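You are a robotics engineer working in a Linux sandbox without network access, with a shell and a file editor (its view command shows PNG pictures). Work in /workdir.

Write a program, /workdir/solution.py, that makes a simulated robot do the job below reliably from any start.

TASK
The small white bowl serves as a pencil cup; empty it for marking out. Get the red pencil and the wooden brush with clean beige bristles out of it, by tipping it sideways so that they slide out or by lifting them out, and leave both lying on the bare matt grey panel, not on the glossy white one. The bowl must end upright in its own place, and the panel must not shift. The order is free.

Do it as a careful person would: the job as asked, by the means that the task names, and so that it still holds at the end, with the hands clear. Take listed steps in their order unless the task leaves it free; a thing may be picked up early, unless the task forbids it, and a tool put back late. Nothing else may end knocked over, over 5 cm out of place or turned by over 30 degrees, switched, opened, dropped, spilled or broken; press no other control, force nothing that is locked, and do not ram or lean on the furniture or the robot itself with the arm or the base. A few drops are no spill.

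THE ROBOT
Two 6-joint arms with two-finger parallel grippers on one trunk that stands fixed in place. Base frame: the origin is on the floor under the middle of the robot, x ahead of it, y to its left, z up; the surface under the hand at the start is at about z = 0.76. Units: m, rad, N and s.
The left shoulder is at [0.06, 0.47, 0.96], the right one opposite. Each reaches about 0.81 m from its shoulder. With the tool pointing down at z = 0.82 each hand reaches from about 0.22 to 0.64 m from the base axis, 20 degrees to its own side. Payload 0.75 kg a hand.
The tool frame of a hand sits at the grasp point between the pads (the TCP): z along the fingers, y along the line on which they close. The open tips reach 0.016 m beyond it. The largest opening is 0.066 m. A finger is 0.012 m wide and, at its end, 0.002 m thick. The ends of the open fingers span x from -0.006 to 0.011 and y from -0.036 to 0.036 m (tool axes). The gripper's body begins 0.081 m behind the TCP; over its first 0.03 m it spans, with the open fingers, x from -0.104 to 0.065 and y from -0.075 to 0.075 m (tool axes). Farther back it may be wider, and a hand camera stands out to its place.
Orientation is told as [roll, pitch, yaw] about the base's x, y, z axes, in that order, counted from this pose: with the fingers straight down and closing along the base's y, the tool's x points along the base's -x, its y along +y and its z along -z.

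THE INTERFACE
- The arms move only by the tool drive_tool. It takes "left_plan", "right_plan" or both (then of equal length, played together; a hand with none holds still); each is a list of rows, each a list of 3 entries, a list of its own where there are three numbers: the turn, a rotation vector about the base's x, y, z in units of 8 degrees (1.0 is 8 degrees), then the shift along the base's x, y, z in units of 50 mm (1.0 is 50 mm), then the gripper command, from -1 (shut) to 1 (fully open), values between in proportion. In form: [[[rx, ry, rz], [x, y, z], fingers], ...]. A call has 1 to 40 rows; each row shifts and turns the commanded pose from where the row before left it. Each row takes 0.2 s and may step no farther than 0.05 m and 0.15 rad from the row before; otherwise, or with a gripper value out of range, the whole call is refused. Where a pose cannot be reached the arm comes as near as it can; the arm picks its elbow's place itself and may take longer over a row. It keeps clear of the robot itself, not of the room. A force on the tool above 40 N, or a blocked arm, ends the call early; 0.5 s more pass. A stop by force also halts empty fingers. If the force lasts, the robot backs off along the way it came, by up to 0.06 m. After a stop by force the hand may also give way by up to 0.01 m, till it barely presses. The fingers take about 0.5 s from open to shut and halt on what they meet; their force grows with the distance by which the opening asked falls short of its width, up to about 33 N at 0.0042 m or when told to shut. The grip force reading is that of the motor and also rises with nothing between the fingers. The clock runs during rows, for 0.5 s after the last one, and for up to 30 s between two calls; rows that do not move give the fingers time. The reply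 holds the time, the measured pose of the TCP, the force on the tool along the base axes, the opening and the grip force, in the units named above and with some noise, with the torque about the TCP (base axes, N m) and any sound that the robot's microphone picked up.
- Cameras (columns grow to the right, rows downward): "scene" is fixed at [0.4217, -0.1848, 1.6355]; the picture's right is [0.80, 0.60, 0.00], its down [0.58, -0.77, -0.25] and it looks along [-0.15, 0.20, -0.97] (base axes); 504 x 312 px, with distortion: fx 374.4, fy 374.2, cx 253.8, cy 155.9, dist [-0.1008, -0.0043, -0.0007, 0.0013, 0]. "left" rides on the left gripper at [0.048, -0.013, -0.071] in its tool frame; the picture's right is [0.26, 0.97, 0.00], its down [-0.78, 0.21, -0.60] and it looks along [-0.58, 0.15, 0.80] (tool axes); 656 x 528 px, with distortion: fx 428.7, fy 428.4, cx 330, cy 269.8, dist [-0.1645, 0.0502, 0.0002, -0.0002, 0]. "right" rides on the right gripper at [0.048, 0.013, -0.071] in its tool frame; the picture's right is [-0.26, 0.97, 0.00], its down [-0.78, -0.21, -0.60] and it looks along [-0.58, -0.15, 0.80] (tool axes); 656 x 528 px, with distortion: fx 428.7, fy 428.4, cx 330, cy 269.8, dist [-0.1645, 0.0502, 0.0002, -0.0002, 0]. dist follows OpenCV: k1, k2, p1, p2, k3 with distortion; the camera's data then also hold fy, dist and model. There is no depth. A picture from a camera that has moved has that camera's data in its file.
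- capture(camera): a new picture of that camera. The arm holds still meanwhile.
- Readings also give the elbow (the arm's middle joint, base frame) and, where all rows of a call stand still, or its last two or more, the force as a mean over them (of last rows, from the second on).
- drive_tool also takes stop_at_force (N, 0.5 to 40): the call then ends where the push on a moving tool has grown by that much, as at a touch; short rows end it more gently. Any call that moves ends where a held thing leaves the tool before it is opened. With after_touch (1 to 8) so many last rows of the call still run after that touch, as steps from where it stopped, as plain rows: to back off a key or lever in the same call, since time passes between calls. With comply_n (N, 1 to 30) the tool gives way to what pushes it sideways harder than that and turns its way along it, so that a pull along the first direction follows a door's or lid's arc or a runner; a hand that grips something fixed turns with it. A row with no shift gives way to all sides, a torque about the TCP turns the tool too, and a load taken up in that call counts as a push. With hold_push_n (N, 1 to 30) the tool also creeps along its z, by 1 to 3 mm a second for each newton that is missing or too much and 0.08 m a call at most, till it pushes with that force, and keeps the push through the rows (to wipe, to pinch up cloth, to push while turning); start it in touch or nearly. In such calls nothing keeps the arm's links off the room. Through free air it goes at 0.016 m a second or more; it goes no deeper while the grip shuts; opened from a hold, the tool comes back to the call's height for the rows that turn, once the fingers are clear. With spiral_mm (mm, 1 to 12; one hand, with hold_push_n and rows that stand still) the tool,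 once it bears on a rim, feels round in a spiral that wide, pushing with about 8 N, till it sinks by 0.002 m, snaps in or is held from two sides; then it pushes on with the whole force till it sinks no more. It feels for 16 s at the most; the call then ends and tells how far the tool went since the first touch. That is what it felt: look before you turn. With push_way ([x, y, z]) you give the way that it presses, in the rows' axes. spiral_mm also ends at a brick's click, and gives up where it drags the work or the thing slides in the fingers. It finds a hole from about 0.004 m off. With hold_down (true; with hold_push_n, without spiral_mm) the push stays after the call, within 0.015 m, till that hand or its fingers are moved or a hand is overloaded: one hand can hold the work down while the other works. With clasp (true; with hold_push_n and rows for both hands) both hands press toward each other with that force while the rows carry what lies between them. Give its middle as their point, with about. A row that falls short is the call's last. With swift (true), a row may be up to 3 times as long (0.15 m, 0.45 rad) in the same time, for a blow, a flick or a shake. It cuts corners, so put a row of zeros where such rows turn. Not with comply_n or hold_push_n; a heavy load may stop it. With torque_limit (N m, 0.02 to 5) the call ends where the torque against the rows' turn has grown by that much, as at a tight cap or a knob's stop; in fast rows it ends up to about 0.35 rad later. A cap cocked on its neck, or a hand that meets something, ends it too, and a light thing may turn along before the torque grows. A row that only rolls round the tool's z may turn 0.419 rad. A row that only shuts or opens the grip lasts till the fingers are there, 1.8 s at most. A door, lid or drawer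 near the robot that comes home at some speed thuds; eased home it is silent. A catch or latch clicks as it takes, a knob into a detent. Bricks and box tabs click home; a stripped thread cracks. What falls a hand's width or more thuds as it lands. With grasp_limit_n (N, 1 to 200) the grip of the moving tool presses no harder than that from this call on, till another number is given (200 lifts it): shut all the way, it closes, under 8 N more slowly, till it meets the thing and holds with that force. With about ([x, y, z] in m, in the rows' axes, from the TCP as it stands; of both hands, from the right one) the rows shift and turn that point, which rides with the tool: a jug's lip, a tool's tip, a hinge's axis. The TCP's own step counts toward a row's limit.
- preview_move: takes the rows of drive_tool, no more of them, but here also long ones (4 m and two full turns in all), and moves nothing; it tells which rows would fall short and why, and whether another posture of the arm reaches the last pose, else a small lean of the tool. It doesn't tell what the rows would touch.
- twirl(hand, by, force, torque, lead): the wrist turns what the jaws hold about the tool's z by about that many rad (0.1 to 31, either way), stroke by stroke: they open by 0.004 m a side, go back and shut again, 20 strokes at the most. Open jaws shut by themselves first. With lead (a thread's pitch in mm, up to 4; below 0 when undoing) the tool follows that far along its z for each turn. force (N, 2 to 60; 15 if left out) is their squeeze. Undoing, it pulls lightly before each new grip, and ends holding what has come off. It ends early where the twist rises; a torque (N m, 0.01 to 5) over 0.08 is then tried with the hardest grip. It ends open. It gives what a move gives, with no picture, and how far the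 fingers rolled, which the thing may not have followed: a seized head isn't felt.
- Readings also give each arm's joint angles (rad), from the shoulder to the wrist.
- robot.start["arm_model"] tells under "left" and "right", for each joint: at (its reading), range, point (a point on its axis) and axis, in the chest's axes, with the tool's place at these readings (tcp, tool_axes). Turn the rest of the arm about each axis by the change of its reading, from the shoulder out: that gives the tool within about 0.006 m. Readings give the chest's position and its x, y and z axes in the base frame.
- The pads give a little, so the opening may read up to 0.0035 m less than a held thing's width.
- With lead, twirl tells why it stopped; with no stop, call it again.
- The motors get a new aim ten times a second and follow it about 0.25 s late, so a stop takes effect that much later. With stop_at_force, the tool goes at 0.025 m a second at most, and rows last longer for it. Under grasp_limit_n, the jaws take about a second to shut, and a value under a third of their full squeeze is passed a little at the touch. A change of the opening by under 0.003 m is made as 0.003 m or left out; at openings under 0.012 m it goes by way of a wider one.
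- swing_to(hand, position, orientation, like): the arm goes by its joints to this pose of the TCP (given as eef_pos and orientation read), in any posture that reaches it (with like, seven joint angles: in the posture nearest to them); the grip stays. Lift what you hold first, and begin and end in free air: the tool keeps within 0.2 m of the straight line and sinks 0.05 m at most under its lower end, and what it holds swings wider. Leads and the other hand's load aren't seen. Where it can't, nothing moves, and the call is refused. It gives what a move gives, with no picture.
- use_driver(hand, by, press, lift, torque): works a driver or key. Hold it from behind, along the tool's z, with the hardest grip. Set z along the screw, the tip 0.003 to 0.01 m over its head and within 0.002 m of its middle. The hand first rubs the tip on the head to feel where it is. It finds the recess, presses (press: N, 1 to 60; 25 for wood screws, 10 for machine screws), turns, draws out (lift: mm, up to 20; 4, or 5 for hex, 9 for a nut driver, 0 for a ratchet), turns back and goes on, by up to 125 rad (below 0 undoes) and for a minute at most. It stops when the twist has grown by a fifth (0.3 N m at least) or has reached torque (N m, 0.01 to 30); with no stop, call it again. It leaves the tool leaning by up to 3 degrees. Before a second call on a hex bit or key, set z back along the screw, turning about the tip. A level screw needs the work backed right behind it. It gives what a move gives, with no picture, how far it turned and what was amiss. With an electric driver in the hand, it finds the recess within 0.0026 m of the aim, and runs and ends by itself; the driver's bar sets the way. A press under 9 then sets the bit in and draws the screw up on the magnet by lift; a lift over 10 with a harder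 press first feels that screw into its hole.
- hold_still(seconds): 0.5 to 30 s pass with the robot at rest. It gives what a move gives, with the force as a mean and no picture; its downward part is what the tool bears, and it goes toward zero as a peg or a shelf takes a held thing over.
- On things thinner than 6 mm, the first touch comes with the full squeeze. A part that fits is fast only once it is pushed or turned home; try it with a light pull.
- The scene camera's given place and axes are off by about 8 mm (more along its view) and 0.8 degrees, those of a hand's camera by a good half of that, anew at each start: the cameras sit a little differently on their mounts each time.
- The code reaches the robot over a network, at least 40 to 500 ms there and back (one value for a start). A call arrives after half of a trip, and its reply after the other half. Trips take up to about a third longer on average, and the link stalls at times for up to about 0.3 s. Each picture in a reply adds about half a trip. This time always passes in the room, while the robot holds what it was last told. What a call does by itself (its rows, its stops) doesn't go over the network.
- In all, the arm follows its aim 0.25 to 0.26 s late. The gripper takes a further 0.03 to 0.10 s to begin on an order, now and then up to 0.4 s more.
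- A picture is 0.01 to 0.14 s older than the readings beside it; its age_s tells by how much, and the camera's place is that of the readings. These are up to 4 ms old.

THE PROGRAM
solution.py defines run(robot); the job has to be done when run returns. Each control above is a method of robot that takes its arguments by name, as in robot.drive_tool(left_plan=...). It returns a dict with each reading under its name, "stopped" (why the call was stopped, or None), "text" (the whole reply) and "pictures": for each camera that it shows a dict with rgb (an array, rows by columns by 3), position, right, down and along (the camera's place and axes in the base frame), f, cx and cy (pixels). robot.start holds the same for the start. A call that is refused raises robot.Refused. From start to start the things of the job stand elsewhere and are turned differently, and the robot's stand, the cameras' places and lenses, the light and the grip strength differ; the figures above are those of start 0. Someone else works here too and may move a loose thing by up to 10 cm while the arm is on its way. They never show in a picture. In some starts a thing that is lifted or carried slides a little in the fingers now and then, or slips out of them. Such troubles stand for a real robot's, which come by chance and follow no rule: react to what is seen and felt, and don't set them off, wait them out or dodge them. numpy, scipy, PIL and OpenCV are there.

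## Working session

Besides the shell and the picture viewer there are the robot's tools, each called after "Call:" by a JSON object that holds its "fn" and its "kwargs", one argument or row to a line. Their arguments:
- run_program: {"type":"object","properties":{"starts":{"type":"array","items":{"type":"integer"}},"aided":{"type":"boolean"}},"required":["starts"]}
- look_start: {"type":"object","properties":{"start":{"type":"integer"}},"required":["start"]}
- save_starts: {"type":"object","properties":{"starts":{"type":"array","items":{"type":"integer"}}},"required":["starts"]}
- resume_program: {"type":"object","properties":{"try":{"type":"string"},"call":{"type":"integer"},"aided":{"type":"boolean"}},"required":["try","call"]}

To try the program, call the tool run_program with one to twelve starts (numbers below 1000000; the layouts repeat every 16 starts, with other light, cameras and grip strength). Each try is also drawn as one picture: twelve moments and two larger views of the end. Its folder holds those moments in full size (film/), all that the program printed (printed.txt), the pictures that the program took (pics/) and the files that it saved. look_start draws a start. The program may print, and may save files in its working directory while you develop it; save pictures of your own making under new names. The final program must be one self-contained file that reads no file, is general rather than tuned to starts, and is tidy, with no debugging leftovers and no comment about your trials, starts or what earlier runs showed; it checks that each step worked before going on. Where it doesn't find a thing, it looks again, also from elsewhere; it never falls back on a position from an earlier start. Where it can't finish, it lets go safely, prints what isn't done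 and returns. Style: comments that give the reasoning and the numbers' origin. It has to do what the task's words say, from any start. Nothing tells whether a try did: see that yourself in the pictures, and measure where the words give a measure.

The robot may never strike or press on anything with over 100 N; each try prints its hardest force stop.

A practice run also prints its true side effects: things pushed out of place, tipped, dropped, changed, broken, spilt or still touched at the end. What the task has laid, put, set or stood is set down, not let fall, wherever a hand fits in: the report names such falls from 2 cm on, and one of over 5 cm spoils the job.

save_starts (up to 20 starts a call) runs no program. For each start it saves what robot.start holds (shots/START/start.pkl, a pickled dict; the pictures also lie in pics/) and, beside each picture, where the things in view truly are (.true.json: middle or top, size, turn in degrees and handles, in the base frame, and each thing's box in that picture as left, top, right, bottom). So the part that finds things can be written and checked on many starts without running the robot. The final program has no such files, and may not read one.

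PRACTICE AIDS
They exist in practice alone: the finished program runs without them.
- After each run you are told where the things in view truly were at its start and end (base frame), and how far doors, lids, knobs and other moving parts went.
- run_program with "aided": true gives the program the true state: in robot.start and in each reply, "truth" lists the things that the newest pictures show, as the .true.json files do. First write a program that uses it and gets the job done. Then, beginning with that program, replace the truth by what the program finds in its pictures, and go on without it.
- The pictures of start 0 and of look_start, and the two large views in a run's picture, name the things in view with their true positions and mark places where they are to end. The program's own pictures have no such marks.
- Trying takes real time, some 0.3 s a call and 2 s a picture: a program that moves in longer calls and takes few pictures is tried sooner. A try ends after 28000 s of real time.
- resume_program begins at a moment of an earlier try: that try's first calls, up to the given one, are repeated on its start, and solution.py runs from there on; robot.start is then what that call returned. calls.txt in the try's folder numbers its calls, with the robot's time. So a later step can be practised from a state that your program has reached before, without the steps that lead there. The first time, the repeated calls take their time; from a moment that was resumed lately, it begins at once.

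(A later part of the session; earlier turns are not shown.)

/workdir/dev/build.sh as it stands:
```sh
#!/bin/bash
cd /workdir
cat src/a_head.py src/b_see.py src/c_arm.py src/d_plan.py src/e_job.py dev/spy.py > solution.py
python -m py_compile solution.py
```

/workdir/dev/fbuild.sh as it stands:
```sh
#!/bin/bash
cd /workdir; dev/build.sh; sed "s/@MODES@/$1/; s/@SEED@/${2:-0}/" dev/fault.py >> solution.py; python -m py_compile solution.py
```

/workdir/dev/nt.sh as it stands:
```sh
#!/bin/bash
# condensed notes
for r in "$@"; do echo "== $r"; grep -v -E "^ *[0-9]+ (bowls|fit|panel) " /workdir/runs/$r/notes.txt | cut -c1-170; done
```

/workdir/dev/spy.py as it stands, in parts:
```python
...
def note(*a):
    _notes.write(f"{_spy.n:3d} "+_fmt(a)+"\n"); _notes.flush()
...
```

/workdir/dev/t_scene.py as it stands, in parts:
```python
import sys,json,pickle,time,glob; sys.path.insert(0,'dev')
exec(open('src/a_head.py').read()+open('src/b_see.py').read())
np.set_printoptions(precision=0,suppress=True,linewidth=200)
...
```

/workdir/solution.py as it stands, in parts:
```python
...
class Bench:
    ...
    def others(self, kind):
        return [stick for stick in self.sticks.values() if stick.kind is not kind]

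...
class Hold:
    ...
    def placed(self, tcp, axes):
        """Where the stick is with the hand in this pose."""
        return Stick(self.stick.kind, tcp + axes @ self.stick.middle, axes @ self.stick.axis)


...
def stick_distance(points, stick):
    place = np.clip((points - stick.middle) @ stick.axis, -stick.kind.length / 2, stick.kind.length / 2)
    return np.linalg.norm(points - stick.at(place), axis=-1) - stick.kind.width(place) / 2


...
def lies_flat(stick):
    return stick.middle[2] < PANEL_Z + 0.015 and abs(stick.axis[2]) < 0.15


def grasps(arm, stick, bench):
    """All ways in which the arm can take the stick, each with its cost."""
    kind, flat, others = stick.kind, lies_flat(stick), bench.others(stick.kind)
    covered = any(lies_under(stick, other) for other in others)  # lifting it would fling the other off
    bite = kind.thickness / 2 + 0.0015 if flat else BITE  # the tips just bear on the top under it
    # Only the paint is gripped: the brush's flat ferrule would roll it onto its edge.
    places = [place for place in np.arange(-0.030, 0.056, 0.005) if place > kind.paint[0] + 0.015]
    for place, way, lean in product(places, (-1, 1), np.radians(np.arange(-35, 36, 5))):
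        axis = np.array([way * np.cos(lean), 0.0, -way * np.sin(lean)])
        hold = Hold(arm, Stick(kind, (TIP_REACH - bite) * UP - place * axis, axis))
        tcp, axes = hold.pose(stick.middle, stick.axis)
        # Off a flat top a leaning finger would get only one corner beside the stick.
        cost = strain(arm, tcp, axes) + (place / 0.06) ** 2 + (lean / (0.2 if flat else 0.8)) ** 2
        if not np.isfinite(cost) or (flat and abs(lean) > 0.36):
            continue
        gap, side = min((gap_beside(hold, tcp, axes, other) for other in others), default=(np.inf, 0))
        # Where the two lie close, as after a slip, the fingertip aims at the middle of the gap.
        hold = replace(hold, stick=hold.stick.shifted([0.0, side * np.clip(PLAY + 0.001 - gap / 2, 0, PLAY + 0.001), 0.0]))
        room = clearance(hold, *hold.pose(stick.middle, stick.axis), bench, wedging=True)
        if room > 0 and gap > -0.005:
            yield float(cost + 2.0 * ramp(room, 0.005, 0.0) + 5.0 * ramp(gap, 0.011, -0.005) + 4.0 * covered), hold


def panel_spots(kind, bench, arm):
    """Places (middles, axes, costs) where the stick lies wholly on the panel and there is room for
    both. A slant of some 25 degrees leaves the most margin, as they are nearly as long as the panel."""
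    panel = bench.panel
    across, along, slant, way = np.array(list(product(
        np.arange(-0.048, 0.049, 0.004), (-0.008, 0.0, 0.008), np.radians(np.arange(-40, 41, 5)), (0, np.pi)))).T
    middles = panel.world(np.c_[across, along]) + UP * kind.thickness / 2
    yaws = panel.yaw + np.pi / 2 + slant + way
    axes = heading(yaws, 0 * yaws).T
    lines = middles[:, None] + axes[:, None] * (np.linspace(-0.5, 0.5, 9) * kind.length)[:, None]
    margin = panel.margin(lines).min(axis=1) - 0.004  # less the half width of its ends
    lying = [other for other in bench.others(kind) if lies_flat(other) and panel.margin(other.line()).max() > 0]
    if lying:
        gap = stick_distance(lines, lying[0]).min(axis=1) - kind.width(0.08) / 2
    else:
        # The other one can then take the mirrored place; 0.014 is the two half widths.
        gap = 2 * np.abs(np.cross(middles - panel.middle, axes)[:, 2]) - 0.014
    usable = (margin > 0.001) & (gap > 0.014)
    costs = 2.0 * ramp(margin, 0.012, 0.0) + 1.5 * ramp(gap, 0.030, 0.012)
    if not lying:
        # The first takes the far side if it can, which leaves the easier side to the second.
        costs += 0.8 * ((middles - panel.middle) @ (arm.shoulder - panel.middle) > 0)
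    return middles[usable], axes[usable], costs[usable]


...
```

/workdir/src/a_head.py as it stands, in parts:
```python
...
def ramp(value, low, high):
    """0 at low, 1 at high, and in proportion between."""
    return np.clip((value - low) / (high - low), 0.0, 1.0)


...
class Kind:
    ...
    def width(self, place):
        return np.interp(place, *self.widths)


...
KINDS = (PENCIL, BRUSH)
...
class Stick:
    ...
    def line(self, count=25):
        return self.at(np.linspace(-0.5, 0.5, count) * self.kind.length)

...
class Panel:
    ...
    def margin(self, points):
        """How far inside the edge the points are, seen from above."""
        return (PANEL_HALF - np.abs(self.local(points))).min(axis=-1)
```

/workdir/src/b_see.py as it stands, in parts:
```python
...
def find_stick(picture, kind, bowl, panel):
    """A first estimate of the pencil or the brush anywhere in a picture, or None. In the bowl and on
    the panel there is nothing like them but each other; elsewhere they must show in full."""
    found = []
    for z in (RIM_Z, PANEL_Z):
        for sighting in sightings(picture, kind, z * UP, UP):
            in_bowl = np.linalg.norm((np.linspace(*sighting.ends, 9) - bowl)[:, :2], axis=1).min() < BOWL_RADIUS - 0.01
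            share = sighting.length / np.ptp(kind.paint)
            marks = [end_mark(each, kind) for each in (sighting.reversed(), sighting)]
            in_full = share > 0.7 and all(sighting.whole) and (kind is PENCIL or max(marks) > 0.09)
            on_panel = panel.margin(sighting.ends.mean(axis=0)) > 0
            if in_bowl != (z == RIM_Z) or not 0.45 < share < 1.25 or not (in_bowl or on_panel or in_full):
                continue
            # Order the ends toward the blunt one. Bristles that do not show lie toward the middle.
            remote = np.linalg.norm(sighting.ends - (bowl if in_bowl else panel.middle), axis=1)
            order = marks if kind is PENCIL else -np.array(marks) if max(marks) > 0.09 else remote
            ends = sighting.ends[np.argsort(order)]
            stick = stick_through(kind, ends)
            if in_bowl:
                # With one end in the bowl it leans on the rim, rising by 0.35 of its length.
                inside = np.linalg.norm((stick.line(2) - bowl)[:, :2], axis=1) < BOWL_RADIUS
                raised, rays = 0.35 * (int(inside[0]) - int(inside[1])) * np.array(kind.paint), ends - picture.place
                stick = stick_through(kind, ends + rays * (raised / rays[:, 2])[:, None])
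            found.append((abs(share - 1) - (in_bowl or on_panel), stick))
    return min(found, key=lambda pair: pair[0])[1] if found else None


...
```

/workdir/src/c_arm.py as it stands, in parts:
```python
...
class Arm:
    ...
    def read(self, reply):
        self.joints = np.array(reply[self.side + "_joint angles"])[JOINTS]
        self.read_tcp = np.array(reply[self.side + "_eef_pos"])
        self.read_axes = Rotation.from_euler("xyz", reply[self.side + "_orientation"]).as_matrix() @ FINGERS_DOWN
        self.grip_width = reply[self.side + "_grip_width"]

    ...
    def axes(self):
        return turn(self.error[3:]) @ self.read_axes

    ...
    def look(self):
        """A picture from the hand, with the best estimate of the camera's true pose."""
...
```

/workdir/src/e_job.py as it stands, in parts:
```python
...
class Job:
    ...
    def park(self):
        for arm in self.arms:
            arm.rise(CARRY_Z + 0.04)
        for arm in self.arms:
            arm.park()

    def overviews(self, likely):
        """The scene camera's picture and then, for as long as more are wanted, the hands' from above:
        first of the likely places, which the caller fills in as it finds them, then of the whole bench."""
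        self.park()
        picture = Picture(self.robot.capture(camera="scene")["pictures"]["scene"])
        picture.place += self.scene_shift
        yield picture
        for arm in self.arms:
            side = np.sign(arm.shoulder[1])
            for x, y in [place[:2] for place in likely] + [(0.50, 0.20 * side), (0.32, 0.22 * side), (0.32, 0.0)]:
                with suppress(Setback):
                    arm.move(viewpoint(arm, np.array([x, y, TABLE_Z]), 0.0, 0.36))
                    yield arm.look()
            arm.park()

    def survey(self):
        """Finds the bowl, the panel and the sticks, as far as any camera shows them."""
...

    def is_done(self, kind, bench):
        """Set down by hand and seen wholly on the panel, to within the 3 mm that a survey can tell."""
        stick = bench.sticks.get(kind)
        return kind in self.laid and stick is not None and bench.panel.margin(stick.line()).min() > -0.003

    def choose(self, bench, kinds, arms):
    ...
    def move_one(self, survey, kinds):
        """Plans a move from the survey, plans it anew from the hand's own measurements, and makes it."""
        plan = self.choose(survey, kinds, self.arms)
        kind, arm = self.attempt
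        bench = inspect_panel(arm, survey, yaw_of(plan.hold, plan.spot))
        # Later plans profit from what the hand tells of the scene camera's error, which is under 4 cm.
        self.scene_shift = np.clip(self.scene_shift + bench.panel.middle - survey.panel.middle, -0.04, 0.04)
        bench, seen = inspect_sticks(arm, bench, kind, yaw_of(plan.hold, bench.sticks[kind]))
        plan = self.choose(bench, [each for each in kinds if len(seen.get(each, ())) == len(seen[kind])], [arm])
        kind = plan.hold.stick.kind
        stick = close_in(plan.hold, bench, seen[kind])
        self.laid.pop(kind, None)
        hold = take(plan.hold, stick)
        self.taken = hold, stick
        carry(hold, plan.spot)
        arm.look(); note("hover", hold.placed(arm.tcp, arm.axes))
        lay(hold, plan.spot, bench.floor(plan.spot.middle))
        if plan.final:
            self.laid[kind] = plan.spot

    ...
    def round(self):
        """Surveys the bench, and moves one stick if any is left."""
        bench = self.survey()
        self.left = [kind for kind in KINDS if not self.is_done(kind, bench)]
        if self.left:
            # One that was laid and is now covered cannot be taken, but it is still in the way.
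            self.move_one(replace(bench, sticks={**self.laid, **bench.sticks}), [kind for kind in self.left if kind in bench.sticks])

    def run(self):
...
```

Call:
{"fn": "run_program", "kwargs": {
  "starts": [0,2,5,8,10,13],
  "aided": true
}}

```text
start 0: the program ran to its end; ended at 270 s after 132 calls; force stops 0; side effects: none; picture: runs/013_start0/film.png
truly, at the start (base frame, m): pencil middle [0.435, 0.149, 0.81], turned -90.0 degrees; bare panel top [0.348, -0.121, 0.768], turned -72.0 degrees; paint brush middle [0.46, 0.149, 0.809], turned -93.0 degrees; bare panel middle [0.348, -0.121, 0.764], turned -70.0 degrees; small bowl middle [0.45, 0.11, 0.786], turned -90.0 degrees; painted board middle [0.655, -0.064, 0.764], turned -91.0 degrees; unpainted slat middle [0.58, 0.35, 0.764], turned -89.0 degrees; pink-and-green slat middle [0.682, -0.038, 0.772], turned -90.0 degrees; red-streaked slat middle [0.682, -0.072, 0.772], turned -92.0 degrees; blue-dabbed slat middle [0.681, -0.105, 0.772], turned -91.0 degrees; red-blotched slat middle [0.682, -0.009, 0.772], turned -88.0 degrees; red-tipped slat middle [0.677, -0.132, 0.772], turned -92.0 degrees
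truly, at the end (base frame, m): pencil middle [0.358, -0.15, 0.772], turned 180.0 degrees; bare panel top [0.348, -0.121, 0.768], turned -72.0 degrees; paint brush middle [0.333, -0.098, 0.772], turned -5.0 degrees; veined round pebble middle [0.491, -0.54, 0.767], turned 66.0 degrees; small long pebble middle [0.5, -0.528, 0.766], turned -166.0 degrees; round pebble middle [0.5, -0.556, 0.769], turned -29.0 degrees; chipped pebble middle [0.506, -0.54, 0.768], turned 111.0 degrees; small veined angular pebble middle [0.515, -0.53, 0.767], turned 22.0 degrees; speckled round pebble middle [0.5, -0.573, 0.767], turned -142.0 degrees; small veined round pebble middle [0.499, -0.587, 0.767], turned -80.0 degrees; large angular pebble middle [0.529, -0.541, 0.771], turned -136.0 degrees; veined angular pebble middle [0.519, -0.564, 0.767], turned 40.0 degrees; speckled long pebble middle [0.512, -0.579, 0.766], turned 34.0 degrees; speckled round pebble middle [0.5, -0.605, 0.767], turned 147.0 degrees; speckled round pebble middle [0.515, -0.594, 0.77], turned -163.0 degrees; round pebble middle [0.495, -0.624, 0.77], turned 125.0 degrees
Setback: fault B 0.21
Setback: the hand does not see the pencil where it was
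Setback: the hand does not see the pencil where it was
The pencil and the brush lie on the grey panel.

start 2: the program ran to its end; ended at 194 s after 120 calls; force stops 0; side effects: none; picture: runs/013_start2/film.png
truly, at the start (base frame, m): pencil middle [0.485, 0.049, 0.81], turned -90.0 degrees; bare panel top [0.465, -0.208, 0.768], turned -109.0 degrees; paint brush middle [0.51, 0.049, 0.809], turned -93.0 degrees; bare panel middle [0.465, -0.208, 0.764], turned -107.0 degrees; small bowl middle [0.5, 0.01, 0.786], turned -90.0 degrees; unpainted slat middle [0.63, 0.25, 0.764], turned -89.0 degrees; unpainted slat middle [0.636, 0.298, 0.764], turned -90.0 degrees; unpainted slat middle [0.63, 0.346, 0.764], turned -87.0 degrees; painted board middle [0.705, -0.164, 0.764], turned -91.0 degrees; unpainted slat middle [0.636, 0.394, 0.764], turned -90.0 degrees; red-tipped slat middle [0.727, -0.232, 0.772], turned -92.0 degrees; blue-dabbed slat middle [0.731, -0.205, 0.772], turned -91.0 degrees; red-streaked slat middle [0.732, -0.172, 0.772], turned -92.0 degrees; pink-and-green slat middle [0.732, -0.139, 0.772], turned -90.0 degrees; paper sheet middle [0.7, -0.35, 0.76], its own corners [[0.551, -0.245, 0.76], [0.551, -0.455, 0.761], [0.848, -0.455, 0.761], [0.848, -0.245, 0.76]], 100% lying open; red-blotched slat middle [0.732, -0.109, 0.772], turned -88.0 degrees
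truly, at the end (base frame, m): pencil middle [0.474, -0.193, 0.772], turned -179.0 degrees; bare panel top [0.465, -0.208, 0.768], turned -109.0 degrees; paint brush middle [0.46, -0.243, 0.772], turned 177.0 degrees; veined round pebble middle [0.541, -0.64, 0.767], turned 66.0 degrees; glue brush middle [0.59, -0.513, 0.764], turned 38.0 degrees; chipped pebble middle [0.556, -0.64, 0.768], turned 111.0 degrees; bare panel middle [0.465, -0.208, 0.764], turned -107.0 degrees; small veined angular pebble middle [0.565, -0.63, 0.767], turned 22.0 degrees; round pebble middle [0.55, -0.656, 0.769], turned -29.0 degrees; speckled round pebble middle [0.549, -0.673, 0.767], turned -142.0 degrees; large angular pebble middle [0.579, -0.641, 0.771], turned -136.0 degrees; unpainted slat middle [0.63, 0.442, 0.764], turned -91.0 degrees; veined angular pebble middle [0.568, -0.664, 0.767], turned 40.0 degrees; small veined round pebble middle [0.549, -0.687, 0.767], turned -80.0 degrees; speckled long pebble middle [0.562, -0.68, 0.766], turned 34.0 degrees; long pebble middle [0.602, -0.63, 0.767], turned 14.0 degrees
Setback: fault B 0.10
The pencil and the brush lie on the grey panel.

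start 5: the program ran to its end; ended at 158 s after 91 calls; force stops 0; side effects: none; picture: runs/013_start5/film.png
truly, at the start (base frame, m): pencil middle [0.485, 0.199, 0.81], turned -90.0 degrees; bare panel top [0.419, -0.128, 0.768], turned -111.0 degrees; paint brush middle [0.51, 0.199, 0.809], turned -93.0 degrees; bare panel middle [0.419, -0.128, 0.764], turned -109.0 degrees; small bowl middle [0.5, 0.16, 0.786], turned -90.0 degrees; glue brush middle [0.59, -0.363, 0.764], turned 38.0 degrees; paper sheet middle [0.7, -0.2, 0.76], its own corners [[0.552, -0.095, 0.76], [0.552, -0.305, 0.761], [0.848, -0.305, 0.761], [0.849, -0.095, 0.76]], 100% lying open; glued panel middle [0.707, -0.193, 0.764], turned -88.0 degrees; red-tipped slat middle [0.727, -0.082, 0.772], turned -92.0 degrees; painted board middle [0.705, -0.014, 0.764], turned -91.0 degrees; unpainted slat middle [0.63, 0.4, 0.764], turned -89.0 degrees; blue-dabbed slat middle [0.731, -0.055, 0.772], turned -91.0 degrees; red-streaked slat middle [0.732, -0.022, 0.772], turned -92.0 degrees; pink-and-green slat middle [0.732, 0.012, 0.772], turned -90.0 degrees; unpainted slat middle [0.636, 0.448, 0.764], turned -90.0 degrees; red-blotched slat middle [0.732, 0.041, 0.772], turned -88.0 degrees
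truly, at the end (base frame, m): pencil middle [0.429, -0.105, 0.772], turned -39.0 degrees; bare panel top [0.419, -0.128, 0.768], turned -112.0 degrees; paint brush middle [0.413, -0.164, 0.772], turned 138.0 degrees; veined round pebble middle [0.541, -0.49, 0.767], turned 66.0 degrees; round pebble middle [0.55, -0.506, 0.769], turned -29.0 degrees; small long pebble middle [0.55, -0.478, 0.766], turned -166.0 degrees; speckled round pebble middle [0.55, -0.523, 0.767], turned -142.0 degrees; chipped pebble middle [0.556, -0.49, 0.768], turned 111.0 degrees; small veined round pebble middle [0.549, -0.537, 0.767], turned -80.0 degrees; speckled round pebble middle [0.55, -0.555, 0.767], turned 147.0 degrees; small veined angular pebble middle [0.565, -0.48, 0.767], turned 22.0 degrees; round pebble middle [0.545, -0.574, 0.77], turned 125.0 degrees; speckled long pebble middle [0.562, -0.529, 0.766], turned 34.0 degrees; veined angular pebble middle [0.569, -0.514, 0.767], turned 40.0 degrees; speckled round pebble middle [0.565, -0.544, 0.77], turned -163.0 degrees; large angular pebble middle [0.579, -0.491, 0.771], turned -136.0 degrees
Setback: fault B 0.60
The pencil and the brush lie on the grey panel.

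start 8: the program ran to its end; ended at 163 s after 89 calls; force stops 0; side effects: none; picture: runs/013_start8/film.png
truly, at the start (base frame, m): pencil middle [0.435, 0.149, 0.81], turned -90.0 degrees; bare panel top [0.352, -0.099, 0.768], turned 150.0 degrees; paint brush middle [0.46, 0.149, 0.809], turned -93.0 degrees; bare panel middle [0.352, -0.099, 0.764], turned 152.0 degrees; unpainted slat middle [0.58, 0.35, 0.764], turned -89.0 degrees; small bowl middle [0.45, 0.11, 0.786], turned -90.0 degrees; unpainted slat middle [0.586, 0.398, 0.764], turned -90.0 degrees; unpainted slat middle [0.58, 0.446, 0.764], turned -87.0 degrees; unpainted slat middle [0.586, 0.494, 0.764], turned -90.0 degrees; unpainted slat middle [0.58, 0.542, 0.764], turned -91.0 degrees; painted board middle [0.655, -0.064, 0.764], turned -91.0 degrees; red-streaked slat middle [0.682, -0.072, 0.772], turned -92.0 degrees; pink-and-green slat middle [0.682, -0.039, 0.772], turned -90.0 degrees; blue-dabbed slat middle [0.681, -0.105, 0.772], turned -91.0 degrees; red-tipped slat middle [0.677, -0.132, 0.772], turned -92.0 degrees; lid middle [0.78, 0.25, 0.806], turned -90.0 degrees
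truly, at the end (base frame, m): pencil middle [0.375, -0.111, 0.772], turned -97.0 degrees; bare panel top [0.352, -0.099, 0.768], turned 150.0 degrees; paint brush middle [0.32, -0.083, 0.772], turned -102.0 degrees; veined round pebble middle [0.491, -0.54, 0.767], turned 66.0 degrees; small long pebble middle [0.5, -0.528, 0.766], turned -166.0 degrees; round pebble middle [0.5, -0.556, 0.769], turned -29.0 degrees; chipped pebble middle [0.506, -0.54, 0.768], turned 111.0 degrees; small veined angular pebble middle [0.515, -0.53, 0.767], turned 22.0 degrees; speckled round pebble middle [0.499, -0.573, 0.767], turned -142.0 degrees; small veined round pebble middle [0.499, -0.587, 0.767], turned -80.0 degrees; large angular pebble middle [0.529, -0.541, 0.771], turned -136.0 degrees; veined angular pebble middle [0.518, -0.564, 0.767], turned 40.0 degrees; speckled long pebble middle [0.512, -0.579, 0.766], turned 34.0 degrees; speckled round pebble middle [0.5, -0.605, 0.767], turned 147.0 degrees; speckled round pebble middle [0.515, -0.594, 0.77], turned -163.0 degrees; round pebble middle [0.495, -0.624, 0.77], turned 125.0 degrees
Setback: fault B 0.15
The pencil and the brush lie on the grey panel.

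start 10: the program ran to its end; ended at 137 s after 91 calls; force stops 0; side effects: none; picture: runs/013_start10/film.png
truly, at the start (base frame, m): pencil middle [0.435, 0.099, 0.81], turned -90.0 degrees; bare panel top [0.429, -0.172, 0.768], turned -158.0 degrees; paint brush middle [0.46, 0.099, 0.809], turned -93.0 degrees; small bowl middle [0.45, 0.06, 0.786], turned -90.0 degrees; bare panel middle [0.429, -0.172, 0.764], turned -156.0 degrees; unpainted slat middle [0.58, 0.3, 0.764], turned -89.0 degrees; unpainted slat middle [0.586, 0.348, 0.764], turned -90.0 degrees; unpainted slat middle [0.58, 0.396, 0.764], turned -87.0 degrees; unpainted slat middle [0.586, 0.444, 0.764], turned -90.0 degrees; painted board middle [0.655, -0.114, 0.764], turned -91.0 degrees; red-tipped slat middle [0.677, -0.182, 0.772], turned -92.0 degrees; red-streaked slat middle [0.682, -0.122, 0.772], turned -92.0 degrees; blue-dabbed slat middle [0.681, -0.155, 0.772], turned -91.0 degrees; pink-and-green slat middle [0.682, -0.089, 0.772], turned -90.0 degrees; unpainted slat middle [0.58, 0.492, 0.764], turned -91.0 degrees; red-blotched slat middle [0.682, -0.059, 0.772], turned -88.0 degrees
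truly, at the end (base frame, m): pencil middle [0.452, -0.167, 0.772], turned -86.0 degrees; bare panel top [0.429, -0.172, 0.768], turned -158.0 degrees; paint brush middle [0.396, -0.192, 0.772], turned -81.0 degrees; veined round pebble middle [0.491, -0.59, 0.767], turned 66.0 degrees; chipped pebble middle [0.506, -0.59, 0.768], turned 111.0 degrees; round pebble middle [0.5, -0.606, 0.769], turned -29.0 degrees; small veined angular pebble middle [0.515, -0.58, 0.767], turned 22.0 degrees; glue brush middle [0.54, -0.463, 0.764], turned 38.0 degrees; speckled round pebble middle [0.499, -0.623, 0.767], turned -142.0 degrees; large angular pebble middle [0.529, -0.591, 0.771], turned -136.0 degrees; veined angular pebble middle [0.518, -0.614, 0.767], turned 40.0 degrees; small veined round pebble middle [0.499, -0.637, 0.767], turned -80.0 degrees; speckled long pebble middle [0.512, -0.629, 0.766], turned 34.0 degrees; long pebble middle [0.552, -0.58, 0.767], turned 14.0 degrees; speckled round pebble middle [0.515, -0.644, 0.77], turned -163.0 degrees; angular pebble middle [0.537, -0.615, 0.769], turned -60.0 degrees
Setback: fault B 0.62
The pencil and the brush lie on the grey panel.

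start 13: the program ran to its end; ended at 103 s after 66 calls; force stops 0; side effects: paint brush was dropped, not set down; picture: runs/013_start13/film.png
truly, at the start (base frame, m): pencil middle [0.435, 0.049, 0.81], turned -90.0 degrees; bare panel top [0.393, -0.167, 0.768], turned 72.0 degrees; paint brush middle [0.46, 0.049, 0.809], turned -93.0 degrees; bare panel middle [0.393, -0.167, 0.764], turned 74.0 degrees; small bowl middle [0.45, 0.01, 0.786], turned -90.0 degrees; painted board middle [0.655, -0.164, 0.764], turned -91.0 degrees; unpainted slat middle [0.58, 0.25, 0.764], turned -89.0 degrees; red-tipped slat middle [0.677, -0.232, 0.772], turned -92.0 degrees; blue-dabbed slat middle [0.681, -0.205, 0.772], turned -91.0 degrees; red-streaked slat middle [0.682, -0.172, 0.772], turned -92.0 degrees; paper sheet middle [0.65, -0.35, 0.76], its own corners [[0.501, -0.245, 0.76], [0.501, -0.455, 0.761], [0.798, -0.455, 0.761], [0.798, -0.245, 0.76]], 100% lying open; glued panel middle [0.657, -0.343, 0.764], turned -88.0 degrees; pink-and-green slat middle [0.682, -0.139, 0.772], turned -90.0 degrees; unpainted slat middle [0.586, 0.298, 0.764], turned -90.0 degrees; red-blotched slat middle [0.682, -0.109, 0.772], turned -88.0 degrees; glue brush middle [0.54, -0.513, 0.764], turned 38.0 degrees
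truly, at the end (base frame, m): pencil middle [0.4, -0.167, 0.772], turned -155.0 degrees; bare panel top [0.393, -0.167, 0.768], turned 72.0 degrees; paint brush middle [0.422, -0.103, 0.772], turned -160.0 degrees; glue brush middle [0.54, -0.513, 0.764], turned 38.0 degrees; veined round pebble middle [0.491, -0.64, 0.767], turned 66.0 degrees; chipped pebble middle [0.506, -0.64, 0.768], turned 111.0 degrees; small veined angular pebble middle [0.515, -0.63, 0.767], turned 22.0 degrees; round pebble middle [0.5, -0.656, 0.769], turned -29.0 degrees; unpainted slat middle [0.58, 0.442, 0.764], turned -91.0 degrees; large angular pebble middle [0.529, -0.641, 0.771], turned -136.0 degrees; speckled round pebble middle [0.499, -0.673, 0.767], turned -142.0 degrees; unpainted slat middle [0.586, 0.394, 0.764], turned -90.0 degrees; veined angular pebble middle [0.518, -0.664, 0.767], turned 40.0 degrees; long pebble middle [0.552, -0.63, 0.767], turned 14.0 degrees; unpainted slat middle [0.58, 0.346, 0.764], turned -87.0 degrees; angular pebble middle [0.537, -0.665, 0.769], turned -60.0 degrees
Setback: fault B 0.78
Setback: what is left is out of sight, out of reach or has no room for the fingers
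Setback: what is left is out of sight, out of reach or has no room for the fingers
Setback: what is left is out of sight, out of reach or has no room for the fingers
Setback: what is left is out of sight, out of reach or has no room for the fingers
Setback: what is left is out of sight, out of reach or has no room for the fingers
Setback: what is left is out of sight, out of reach or has no room for the fingers
Not seen lying on the grey panel: brush
```

```bash
cd /workdir && python dev/ev.py 013; dev/nt.sh 013_start13 013_start0
```

```text
013_start0 n=132 pen m13 z772 bru m12 z772 gap45 dpanel 0/0 dbowl 0 | grasp -1/-1/-1 1/-1/-0 0/-1/1 0/-1/-2 | w 14.6 12.9 6.1 5.4 | rel 0/-0/-0 1/0/-0 1/0/1 | misfit 2.9
       28 SETBACK Setback('fault B 0.21')
       35 SETBACK Setback('the hand does not see the pencil where it was')
       41 SETBACK Setback('the hand does not see the pencil where it was')
013_start2 n=120 pen m11 z772 bru m10 z772 gap45 dpanel 0/0 dbowl 0 | grasp -0/1/1 -1/1/1 1/1/-1 1/-1/-3 | w 4.4 5.9 14.4 12.9 | rel -1/-1/-0 -0/1/-1 1/0/1 | misfit 2.3
       28 SETBACK Setback('fault B 0.10')
013_start5 n=91 pen m13 z772 bru m10 z772 gap52 dpanel 0/-1 dbowl 0 | grasp -0/-0/-1 1/-2/2 -0/-1/-4 | w 14.7 5.1 14.1 | rel -1/-2/1 1/1/1 | misfit 2.5
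        27 SOUND heard: thud
       28 SETBACK Setback('fault B 0.60')
013_start8 n=89 pen m15 z772 bru m13 z772 gap52 dpanel 0/0 dbowl 0 | grasp 1/1/-0 0/1/0 1/-1/1 | w 14.7 6.3 13.0 | rel -1/1/-3 0/0/0 | misfit 2.1
       28 SETBACK Setback('fault B 0.15')
013_start10 n=91 pen m10 z772 bru m9 z772 gap52 dpanel 0/0 dbowl 0 | grasp -0/-0/-0 -0/-0/-1 0/0/1 | w 6.1 6.1 14.4 | rel 1/0/0 -0/-0/-1 | misfit 2.2
       28 SETBACK Setback('fault B 0.62')
013_start13 n=66 pen m14 z772 bru m-46 z772 gap45 dpanel 0/0 dbowl 0 | grasp -0/0/0 2/0/1 | w 15.0 5.9 | rel -0/0/1 | misfit 1.8
       28 SETBACK Setback('fault B 0.78')
       60 SETBACK Setback('what is left is out of sight, out of reach or has no room for the fingers')
       61 SETBACK Setback('what is left is out of sight, out of reach or has no room for the fingers')
       62 SETBACK Setback('what is left is out of sight, out of reach or has no room for the fingers')
       63 SETBACK Setback('what is left is out of sight, out of reach or has no room for the fingers')
       64 SETBACK Setback('what is left is out of sight, out of reach or has no room for the fingers')
       65 SETBACK Setback('what is left is out of sight, out of reach or has no room for the fingers')
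== 013_start13
  0 MODE B
  5    TRUE pencil [435.  49. 810.] -90.0 23 [0.778, 0.842]
  5    TRUE paint brush [460.  49. 809.] -93.0 20 [0.776, 0.842]
  5 survey [panel [ 382. -166.] yaw 75.0] [438.  12. 811.] [pen [421.9  50.2 811. ] yaw 90.6 rise 20.5] [bru [447.1  48.3 811. ] yaw 87.3 rise 20.4]
  5 plan [right c=0.7 final=True s=-15 way=-1 lean=0 -> [bru [ 388.2 -142.8  772. ] yaw 5.0 rise 0.0]]
  7    TRUE bare panel [ 393. -167.  764.] 74.0 0 [0.76, 0.768]
  7    TRUE small bowl [450.  10. 786.] -90.0 0 [0.76, 0.811]
 15 plan [right c=1.0 final=True s=-16 way=-1 lean=5 -> [bru [ 406.8 -151.4  772. ] yaw 5.2 rise 0.0]]
 17 close fit [bru [463.5  40.3 806.8] yaw 88.8 rise 19.4] 1.7 <117 w14.4 11> [  0.  25. -75.]
 19 close fit [bru [464.4  40.6 805.9] yaw 89.0 rise 19.7] 1.8 <118 w14.1 11> [  0.   0. -35.]
 23 at grasp [-0.   0.2  0.5] [-0.38  0.08 -0.59]
 24 grip 0.0150
 28 SETBACK Setback('fault B 0.78')
 31    TRUE paint brush [ 422. -103.  772.] -160.0 1 [0.766, 0.777]
 31 survey [panel [ 400. -174.] yaw 75.0] [458.   2. 811.] [pen [440.7  41.8 811. ] yaw 90.8 rise 20.5] [bru [ 427.9 -111.3  768. ] yaw 20.5 rise 0.0]
 31 plan [right c=0.8 final=True s=-20 way=-1 lean=0 -> [pen [ 407.7 -176.1  771.8] yaw 25.0 rise 0.0]]
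 39 plan [right c=0.8 final=True s=-25 way=-1 lean=0 -> [pen [ 406.5 -173.3  771.8] yaw 25.2 rise 0.0]]
 41 close fit [pen [439.   44.6 809.3] yaw 91.7 rise 18.5] 1.6 <139 w6.2 11> [  0.  25. -75.]
 43 close fit [pen [439.6  44.  808.8] yaw 92.0 rise 19.3] 1.7 <140 w6.0 01> [  0.   0. -35.]
 47 at grasp [1.7 0.4 1.1] [0.28 0.29 0.29]
 48 grip 0.0059
 51    TRUE pencil [ 405. -167.  870.] -156.0 17 [0.864, 0.876]
 51 hover [pen [ 410.7 -173.   870.2] yaw 25.0 rise 0.7]
 55 at release [-0.4  0.5  1.1] [pen [ 406.  -172.7  782.7] yaw 25.5 rise 0.1]
 60    TRUE pencil [ 400. -167.  772.] -155.0 18 [0.767, 0.777]
 60 survey [panel [ 400. -172.] yaw 75.0] [456.   6. 811.] [pen [ 405.2 -172.3  768. ] yaw 25.4 rise 0.0] [bru [ 426.  -108.7  768. ] yaw 20.3 rise 0.0]
 60 SETBACK Setback('what is left is out of sight, out of reach or has no room for the fingers')
 61 survey [panel [ 400. -172.] yaw 75.0] [456.   6. 811.] [pen [ 405.6 -172.1  768. ] yaw 25.5 rise 0.0] [bru [ 426.3 -108.7  768. ] yaw 20.4 rise 0.0]
 61 SETBACK Setback('what is left is out of sight, out of reach or has no room for the fingers')
 62 survey [panel [ 400. -172.] yaw 75.0] [456.   6. 811.] [pen [ 405.8 -172.1  768. ] yaw 25.5 rise 0.0] [bru [ 426.3 -108.6  768. ] yaw 20.5 rise 0.0]
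 62 SETBACK Setback('what is left is out of sight, out of reach or has no room for the fingers')
 63 survey [panel [ 400. -172.] yaw 75.0] [456.   6. 811.] [pen [ 405.6 -172.   768. ] yaw 25.4 rise 0.0] [bru [ 426.2 -108.5  768. ] yaw 20.4 rise 0.0]
 63 SETBACK Setback('what is left is out of sight, out of reach or has no room for the fingers')
 64 survey [panel [ 400. -172.] yaw 75.0] [456.   6. 811.] [pen [ 405.6 -172.1  768. ] yaw 25.5 rise 0.0] [bru [ 426.2 -108.5  768. ] yaw 20.3 rise 0.0]
 64 SETBACK Setback('what is left is out of sight, out of reach or has no room for the fingers')
 65 survey [panel [ 400. -172.] yaw 75.0] [456.   6. 811.] [pen [ 405.6 -172.1  768. ] yaw 25.4 rise 0.0] [bru [ 426.2 -108.5  768. ] yaw 20.6 rise 0.0]
 65 SETBACK Setback('what is left is out of sight, out of reach or has no room for the fingers')
 66 survey [panel [ 400. -172.] yaw 75.0] [456.   6. 811.] [pen [ 405.8 -172.1  768. ] yaw 25.5 rise 0.0] [bru [ 426.2 -108.4  768. ] yaw 20.5 rise 0.0]
 66 cpu 16.1
== 013_start0
  0 MODE B
  5    TRUE pencil [435. 149. 810.] -90.0 23 [0.778, 0.842]
  5    TRUE paint brush [460. 149. 809.] -93.0 20 [0.776, 0.842]
  5    TRUE bare panel [ 348. -121.  764.] -70.0 0 [0.76, 0.768]
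  5 survey [panel [ 366. -114.] yaw -72.0] [472. 118. 811.] [pen [456.4 158.7 811. ] yaw 90.0 rise 20.3] [bru [481.7 156.  811.2] yaw 86.2 rise 20.0]
  5 plan [left c=2.3 final=True s=43 way=1 lean=-20 -> [bru [358.6 -91.2 772. ] yaw 173.0 rise 0.0]]
  7    TRUE small bowl [450. 110. 786.] -90.0 0 [0.76, 0.811]
 15 plan [left c=2.5 final=True s=38 way=1 lean=-25 -> [bru [343.8 -90.7 772. ] yaw 176.9 rise 0.0]]
 17 close fit [bru [462.9 144.3 813.1] yaw 89.8 rise 16.9] 2.0 <121 w15.8 10> [  0. -25. -75.]
 19 close fit [bru [462.4 144.  812.7] yaw 89.9 rise 17.1] 2.4 <117 w15.3 10> [  0.   0. -35.]
 23 at grasp [-0.8 -0.6 -0.7] [-0.13 -0.14  0.06]
 24 grip 0.0146
 28 SETBACK Setback('fault B 0.21')
 31    TRUE pencil [435. 148. 810.] -89.0 23 [0.778, 0.842]
 31    TRUE paint brush [430. 104. 815.] -81.0 1 [0.81, 0.82]
 31 survey [panel [ 354. -114.] yaw -72.0] [458. 120. 811.] [pen [443.3 195.1 812.6] yaw 93.4 rise 40.5] [bru [438.  114.5 811. ] yaw 97.6 rise 0.0]
 31 plan [left c=2.7 final=True s=28 way=1 lean=-25 -> [pen [345.3 -87.4 771.8] yaw 178.0 rise 0.0]]
 33    TRUE small bowl [450. 110. 786.] -89.0 0 [0.76, 0.811]
 35 SETBACK Setback('the hand does not see the pencil where it was')
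 37 survey [panel [ 352. -112.] yaw -72.0] [458. 120. 811.] [pen [441.9 195.9 812.6] yaw 93.5 rise 40.5] [bru [436.9 115.3 811. ] yaw 98.0 rise 0.0]
 37 plan [left c=2.6 final=True s=23 way=1 lean=-25 -> [pen [343.3 -85.4 771.8] yaw 178.0 rise 0.0]]
 41 SETBACK Setback('the hand does not see the pencil where it was')
 43 survey [panel [ 352. -114.] yaw -72.0] [458. 118. 811.] [pen [442.5 194.8 812.6] yaw 93.5 rise 40.5] [bru [436.9 114.1 811. ] yaw 97.7 rise 0.0]
 43 plan [left c=3.1 final=True s=8 way=1 lean=-25 -> [bru [353.4 -92.5 772. ] yaw 168.0 rise 0.0]]
 51 plan [left c=3.5 final=True s=9 way=1 lean=-30 -> [bru [344.2 -90.2 772. ] yaw 176.9 rise 0.0]]
 53 close fit [bru [437.2 102.8 820.8] yaw 101.4 rise -3.6] 1.9 <96 w15.9 10> [  0. -25. -75.]
 55 close fit [bru [437.  101.3 820.1] yaw 101.8 rise -3.2] 2.2 <88 w15.4 10> [  0.   0. -35.]
 59 at grasp [ 1.3 -0.8 -0.2] [-0.12 -0.03  0.06]
 60 grip 0.0129
 63    TRUE paint brush [334. -97. 860.] -5.0 4 [0.85, 0.869]
 63 hover [bru [344.2 -91.7 862.5] yaw 176.9 rise 0.2]
 67 at release [ 0.3 -0.1 -0.3] [bru [344.5 -90.3 782.9] yaw 176.9 rise 0.3]
 72    TRUE paint brush [333. -98. 772.] -5.0 0 [0.767, 0.777]
 72 survey [panel [ 354. -112.] yaw -72.0] [458. 120. 811.] [pen [442.9 160.9 811. ] yaw 90.6 rise 20.3] [bru [340.2 -88.5 768. ] yaw 174.3 rise 0.0]
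 72 plan [left c=4.3 final=True s=44 way=1 lean=-35 -> [pen [ 351.3 -129.7  771.8] yaw 168.0 rise 0.0]]
 80 plan [left c=4.3 final=False s=-19 way=1 lean=-5 -> [pen [270.   75.  763.8] yaw 90.0 rise 0.0]]
 82 close fit [pen [433.2 148.2 808.6] yaw 93.5 rise 17.5] 2.7 <96 w6.2 10> [  0. -25. -75.]
 84 close fit [pen [433.1 148.1 808.6] yaw 93.6 rise 17.7] 2.9 <94 w5.9 10> [  0.   0. -35.]
 88 at grasp [ 0.5 -0.8  0.7] [ 0.16  0.13 -0.15]
 89 grip 0.0061
 92    TRUE pencil [271.  73. 868.] -93.0 4 [0.863, 0.873]
 92    TRUE small bowl [450. 110. 786.] -91.0 0 [0.76, 0.811]
 92 hover [pen [271.   72.7 868.2] yaw 90.2 rise -0.3]
 96 at release [ 1.3  0.2 -0.3] [pen [271.3  75.2 773.8] yaw 90.1 rise 0.2]
101    TRUE pencil [270.  75. 764.] -93.0 0 [0.76, 0.768]
101 survey [panel [ 352. -114.] yaw -72.0] [456. 118. 811.] [pen [276.   84.8 768. ] yaw 86.4 rise 0.0] [bru [338.8 -90.6 768. ] yaw 174.2 rise 0.0]
101 plan [right c=0.6 final=True s=-20 way=-1 lean=0 -> [pen [ 360.7 -140.6  771.8] yaw -2.0 rise 0.0]]
111 plan [right c=0.5 final=True s=-20 way=-1 lean=0 -> [pen [ 358.9 -153.3  771.8] yaw -1.5 rise 0.0]]
113 close fit [pen [272.9  71.1 763.6] yaw 85.4 rise -0.3] 0.7 <137 w6.1 01> [  0.  25. -75.]
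115 close fit [pen [273.   71.6 763.6] yaw 85.4 rise -0.3] 0.8 <134 w5.0 01> [  0.   0. -35.]
119 at grasp [ 0.5 -1.  -2.1] [ 0.02 -0.04 -0.15]
120 grip 0.0054
123    TRUE pencil [ 357. -151.  870.] 180.0 22 [0.865, 0.875]
123 hover [pen [ 358.3 -154.5  869. ] yaw -1.5 rise 0.5]
127 at release [0.8 0.2 1.1] [pen [ 359.7 -153.   776.5] yaw -1.5 rise 0.0]
132    TRUE pencil [ 358. -150.  772.] 180.0 18 [0.767, 0.777]
132 survey [panel [ 350. -128.] yaw -72.0] [454. 106. 811.] [pen [ 360.  -157.4  768. ] yaw -0.9 rise 0.0] [bru [ 336.8 -103.5  768. ] yaw 173.7 rise 0.0]
132 cpu 23.1
```

View /workdir/runs/013_start13/film.png

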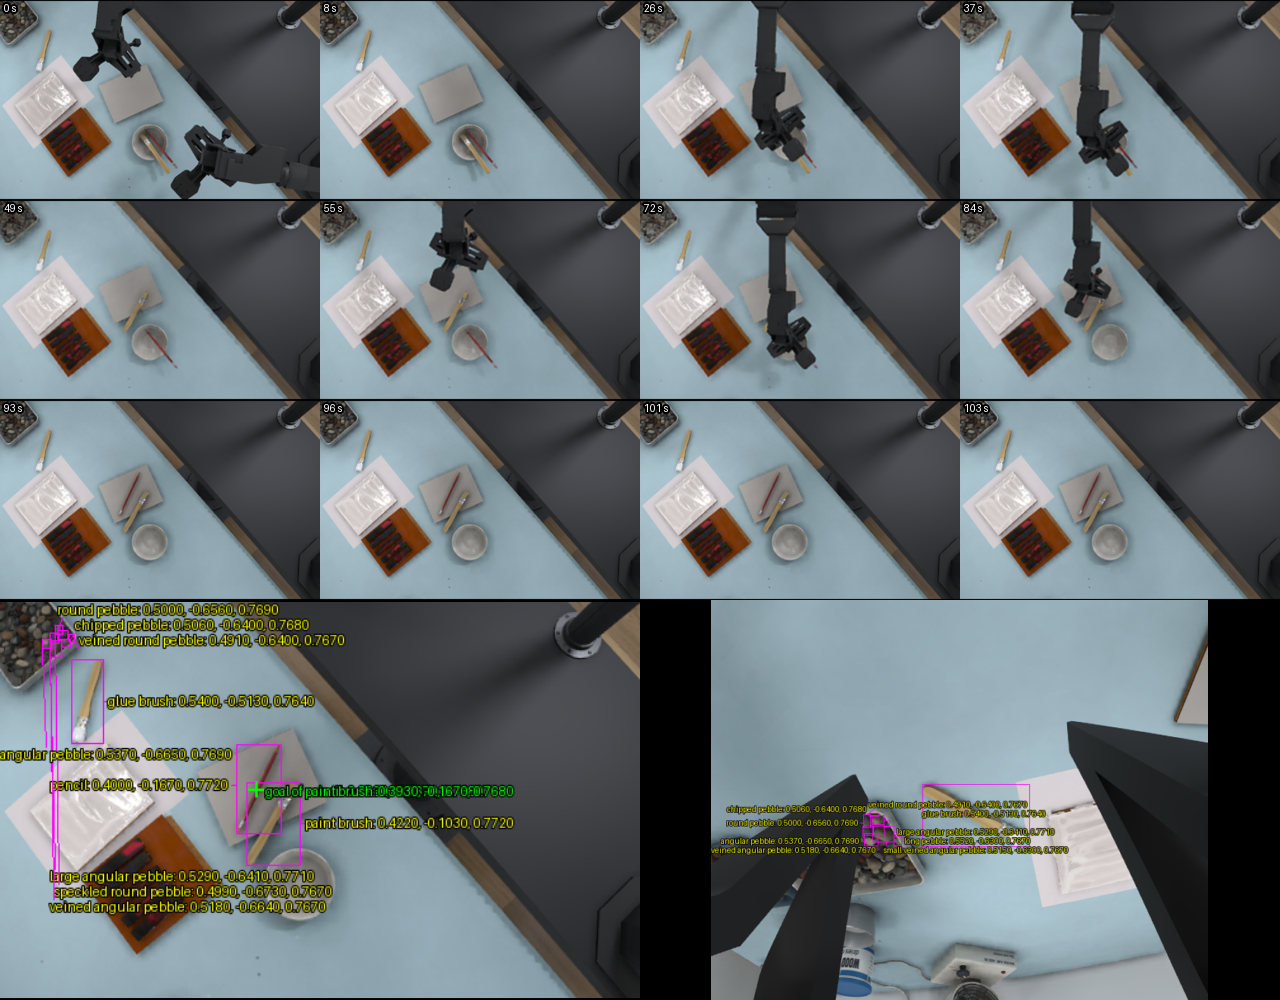

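```bash
cd /workdir && python - <<'EOF'
import re
def sub(path, old, new):
    s=open(path).read(); assert s.count(old)==1,(path,old,s.count(old)); open(path,'w').write(s.replace(old,new))

sub('src/d_plan.py','''def panel_spots(kind, bench, arm):
''','''def panel_spots(kind, bench, arm):
''')
sub('src/d_plan.py','''    lying = [other for other in bench.others(kind) if lies_flat(other) and panel.margin(other.line()).max() > 0]
    if lying:
        gap = stick_distance(lines, lying[0]).min(axis=1) - kind.width(0.08) / 2
    else:
        # The other one can then take the mirrored place; 0.014 is the two half widths.
        gap = 2 * np.abs(np.cross(middles - panel.middle, axes)[:, 2]) - 0.014
    usable = (margin > 0.001) & (gap > 0.014)
    costs = 2.0 * ramp(margin, 0.012, 0.0) + 1.5 * ramp(gap, 0.030, 0.012)
    if not lying:
        # The first takes the far side if it can, which leaves the easier side to the second.
        costs += 0.8 * ((middles - panel.middle) @ (arm.shoulder - panel.middle) > 0)
    return middles[usable], axes[usable], costs[usable]
''','''    others = bench.others(kind)
    gaps, costs = [stick_distance(lines, other).min(axis=1) - kind.width(0.08) / 2 for other in others], 0.0
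    if not any(lies_on(other, panel) for other in others):
        # The other one is still to come, and can take the mirrored place; 0.014 is the two half widths.
        gaps.append(2 * np.abs(np.cross(middles - panel.middle, axes)[:, 2]) - 0.014)
        # The first takes the far side if it can, which leaves the easier side to the second.
        costs = 0.8 * ((middles - panel.middle) @ (arm.shoulder - panel.middle) > 0)
    gap = np.min(gaps, axis=0)
    costs = costs + 2.0 * ramp(margin, 0.012, 0.0) + 1.5 * ramp(gap, 0.030, 0.012)
    usable = (margin > 0.001) & (gap > 0.014)
    return middles[usable], axes[usable], costs[usable]
''')
sub('src/d_plan.py','''def grasps(arm, stick, bench):
''','''def lies_on(stick, panel):
    """Wholly on the panel, to within the 3 mm that a survey can tell."""
    return lies_flat(stick) and panel.margin(stick.line()).min() > -0.003


def grasps(arm, stick, bench):
''')
sub('src/e_job.py','''    def is_done(self, kind, bench):
        """Set down by hand and seen wholly on the panel, to within the 3 mm that a survey can tell."""
        stick = bench.sticks.get(kind)
        return kind in self.laid and stick is not None and bench.panel.margin(stick.line()).min() > -0.003
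''','''    def take_stock(self):
        """Surveys the bench. A stick is done if it was set down by hand and is now seen on the panel."""
        bench = self.survey()
        done = [kind for kind, stick in bench.sticks.items() if kind in self.laid and lies_on(stick, bench.panel)]
        self.left = [kind for kind in KINDS if kind not in done]
        return bench
''')
sub('src/e_job.py','''        bench = self.survey()
        self.left = [kind for kind in KINDS if not self.is_done(kind, bench)]
        if self.left:
            # One that was laid and is now covered cannot be taken, but it is still in the way.
            self.move_one(replace(bench, sticks={**self.laid, **bench.sticks}), [kind for kind in self.left if kind in bench.sticks])
''','''        survey = self.take_stock()
        # One that was laid and is now covered cannot be taken, but it is still in the way.
        bench = replace(survey, sticks={**self.laid, **survey.sticks})
        # One that is done is moved again only if it leaves no room for the other.
        crowded = any(not len(panel_spots(kind, bench, self.arms[0])[0]) for kind in self.left)
        if self.left:
            self.move_one(bench, [kind for kind in survey.sticks if kind in self.left or crowded])
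''')
sub('src/e_job.py','''            self.park()
            bench = self.survey()
            self.left = [kind for kind in KINDS if not self.is_done(kind, bench)]
''','''            self.take_stock()
''')
sub('src/b_see.py','''                raised, rays = 0.35 * (int(inside[0]) - int(inside[1])) * np.array(kind.paint), ends - picture.place
''','''                raised = 0.35 * share * (int(inside[0]) - int(inside[1])) * np.array(kind.paint)
                rays = ends - picture.place
''')
sub('src/e_job.py','''        arm.look(); note("hover", hold.placed(arm.tcp, arm.axes))
''','')
EOF
dev/fbuild.sh B
```

```text
(no output)
```

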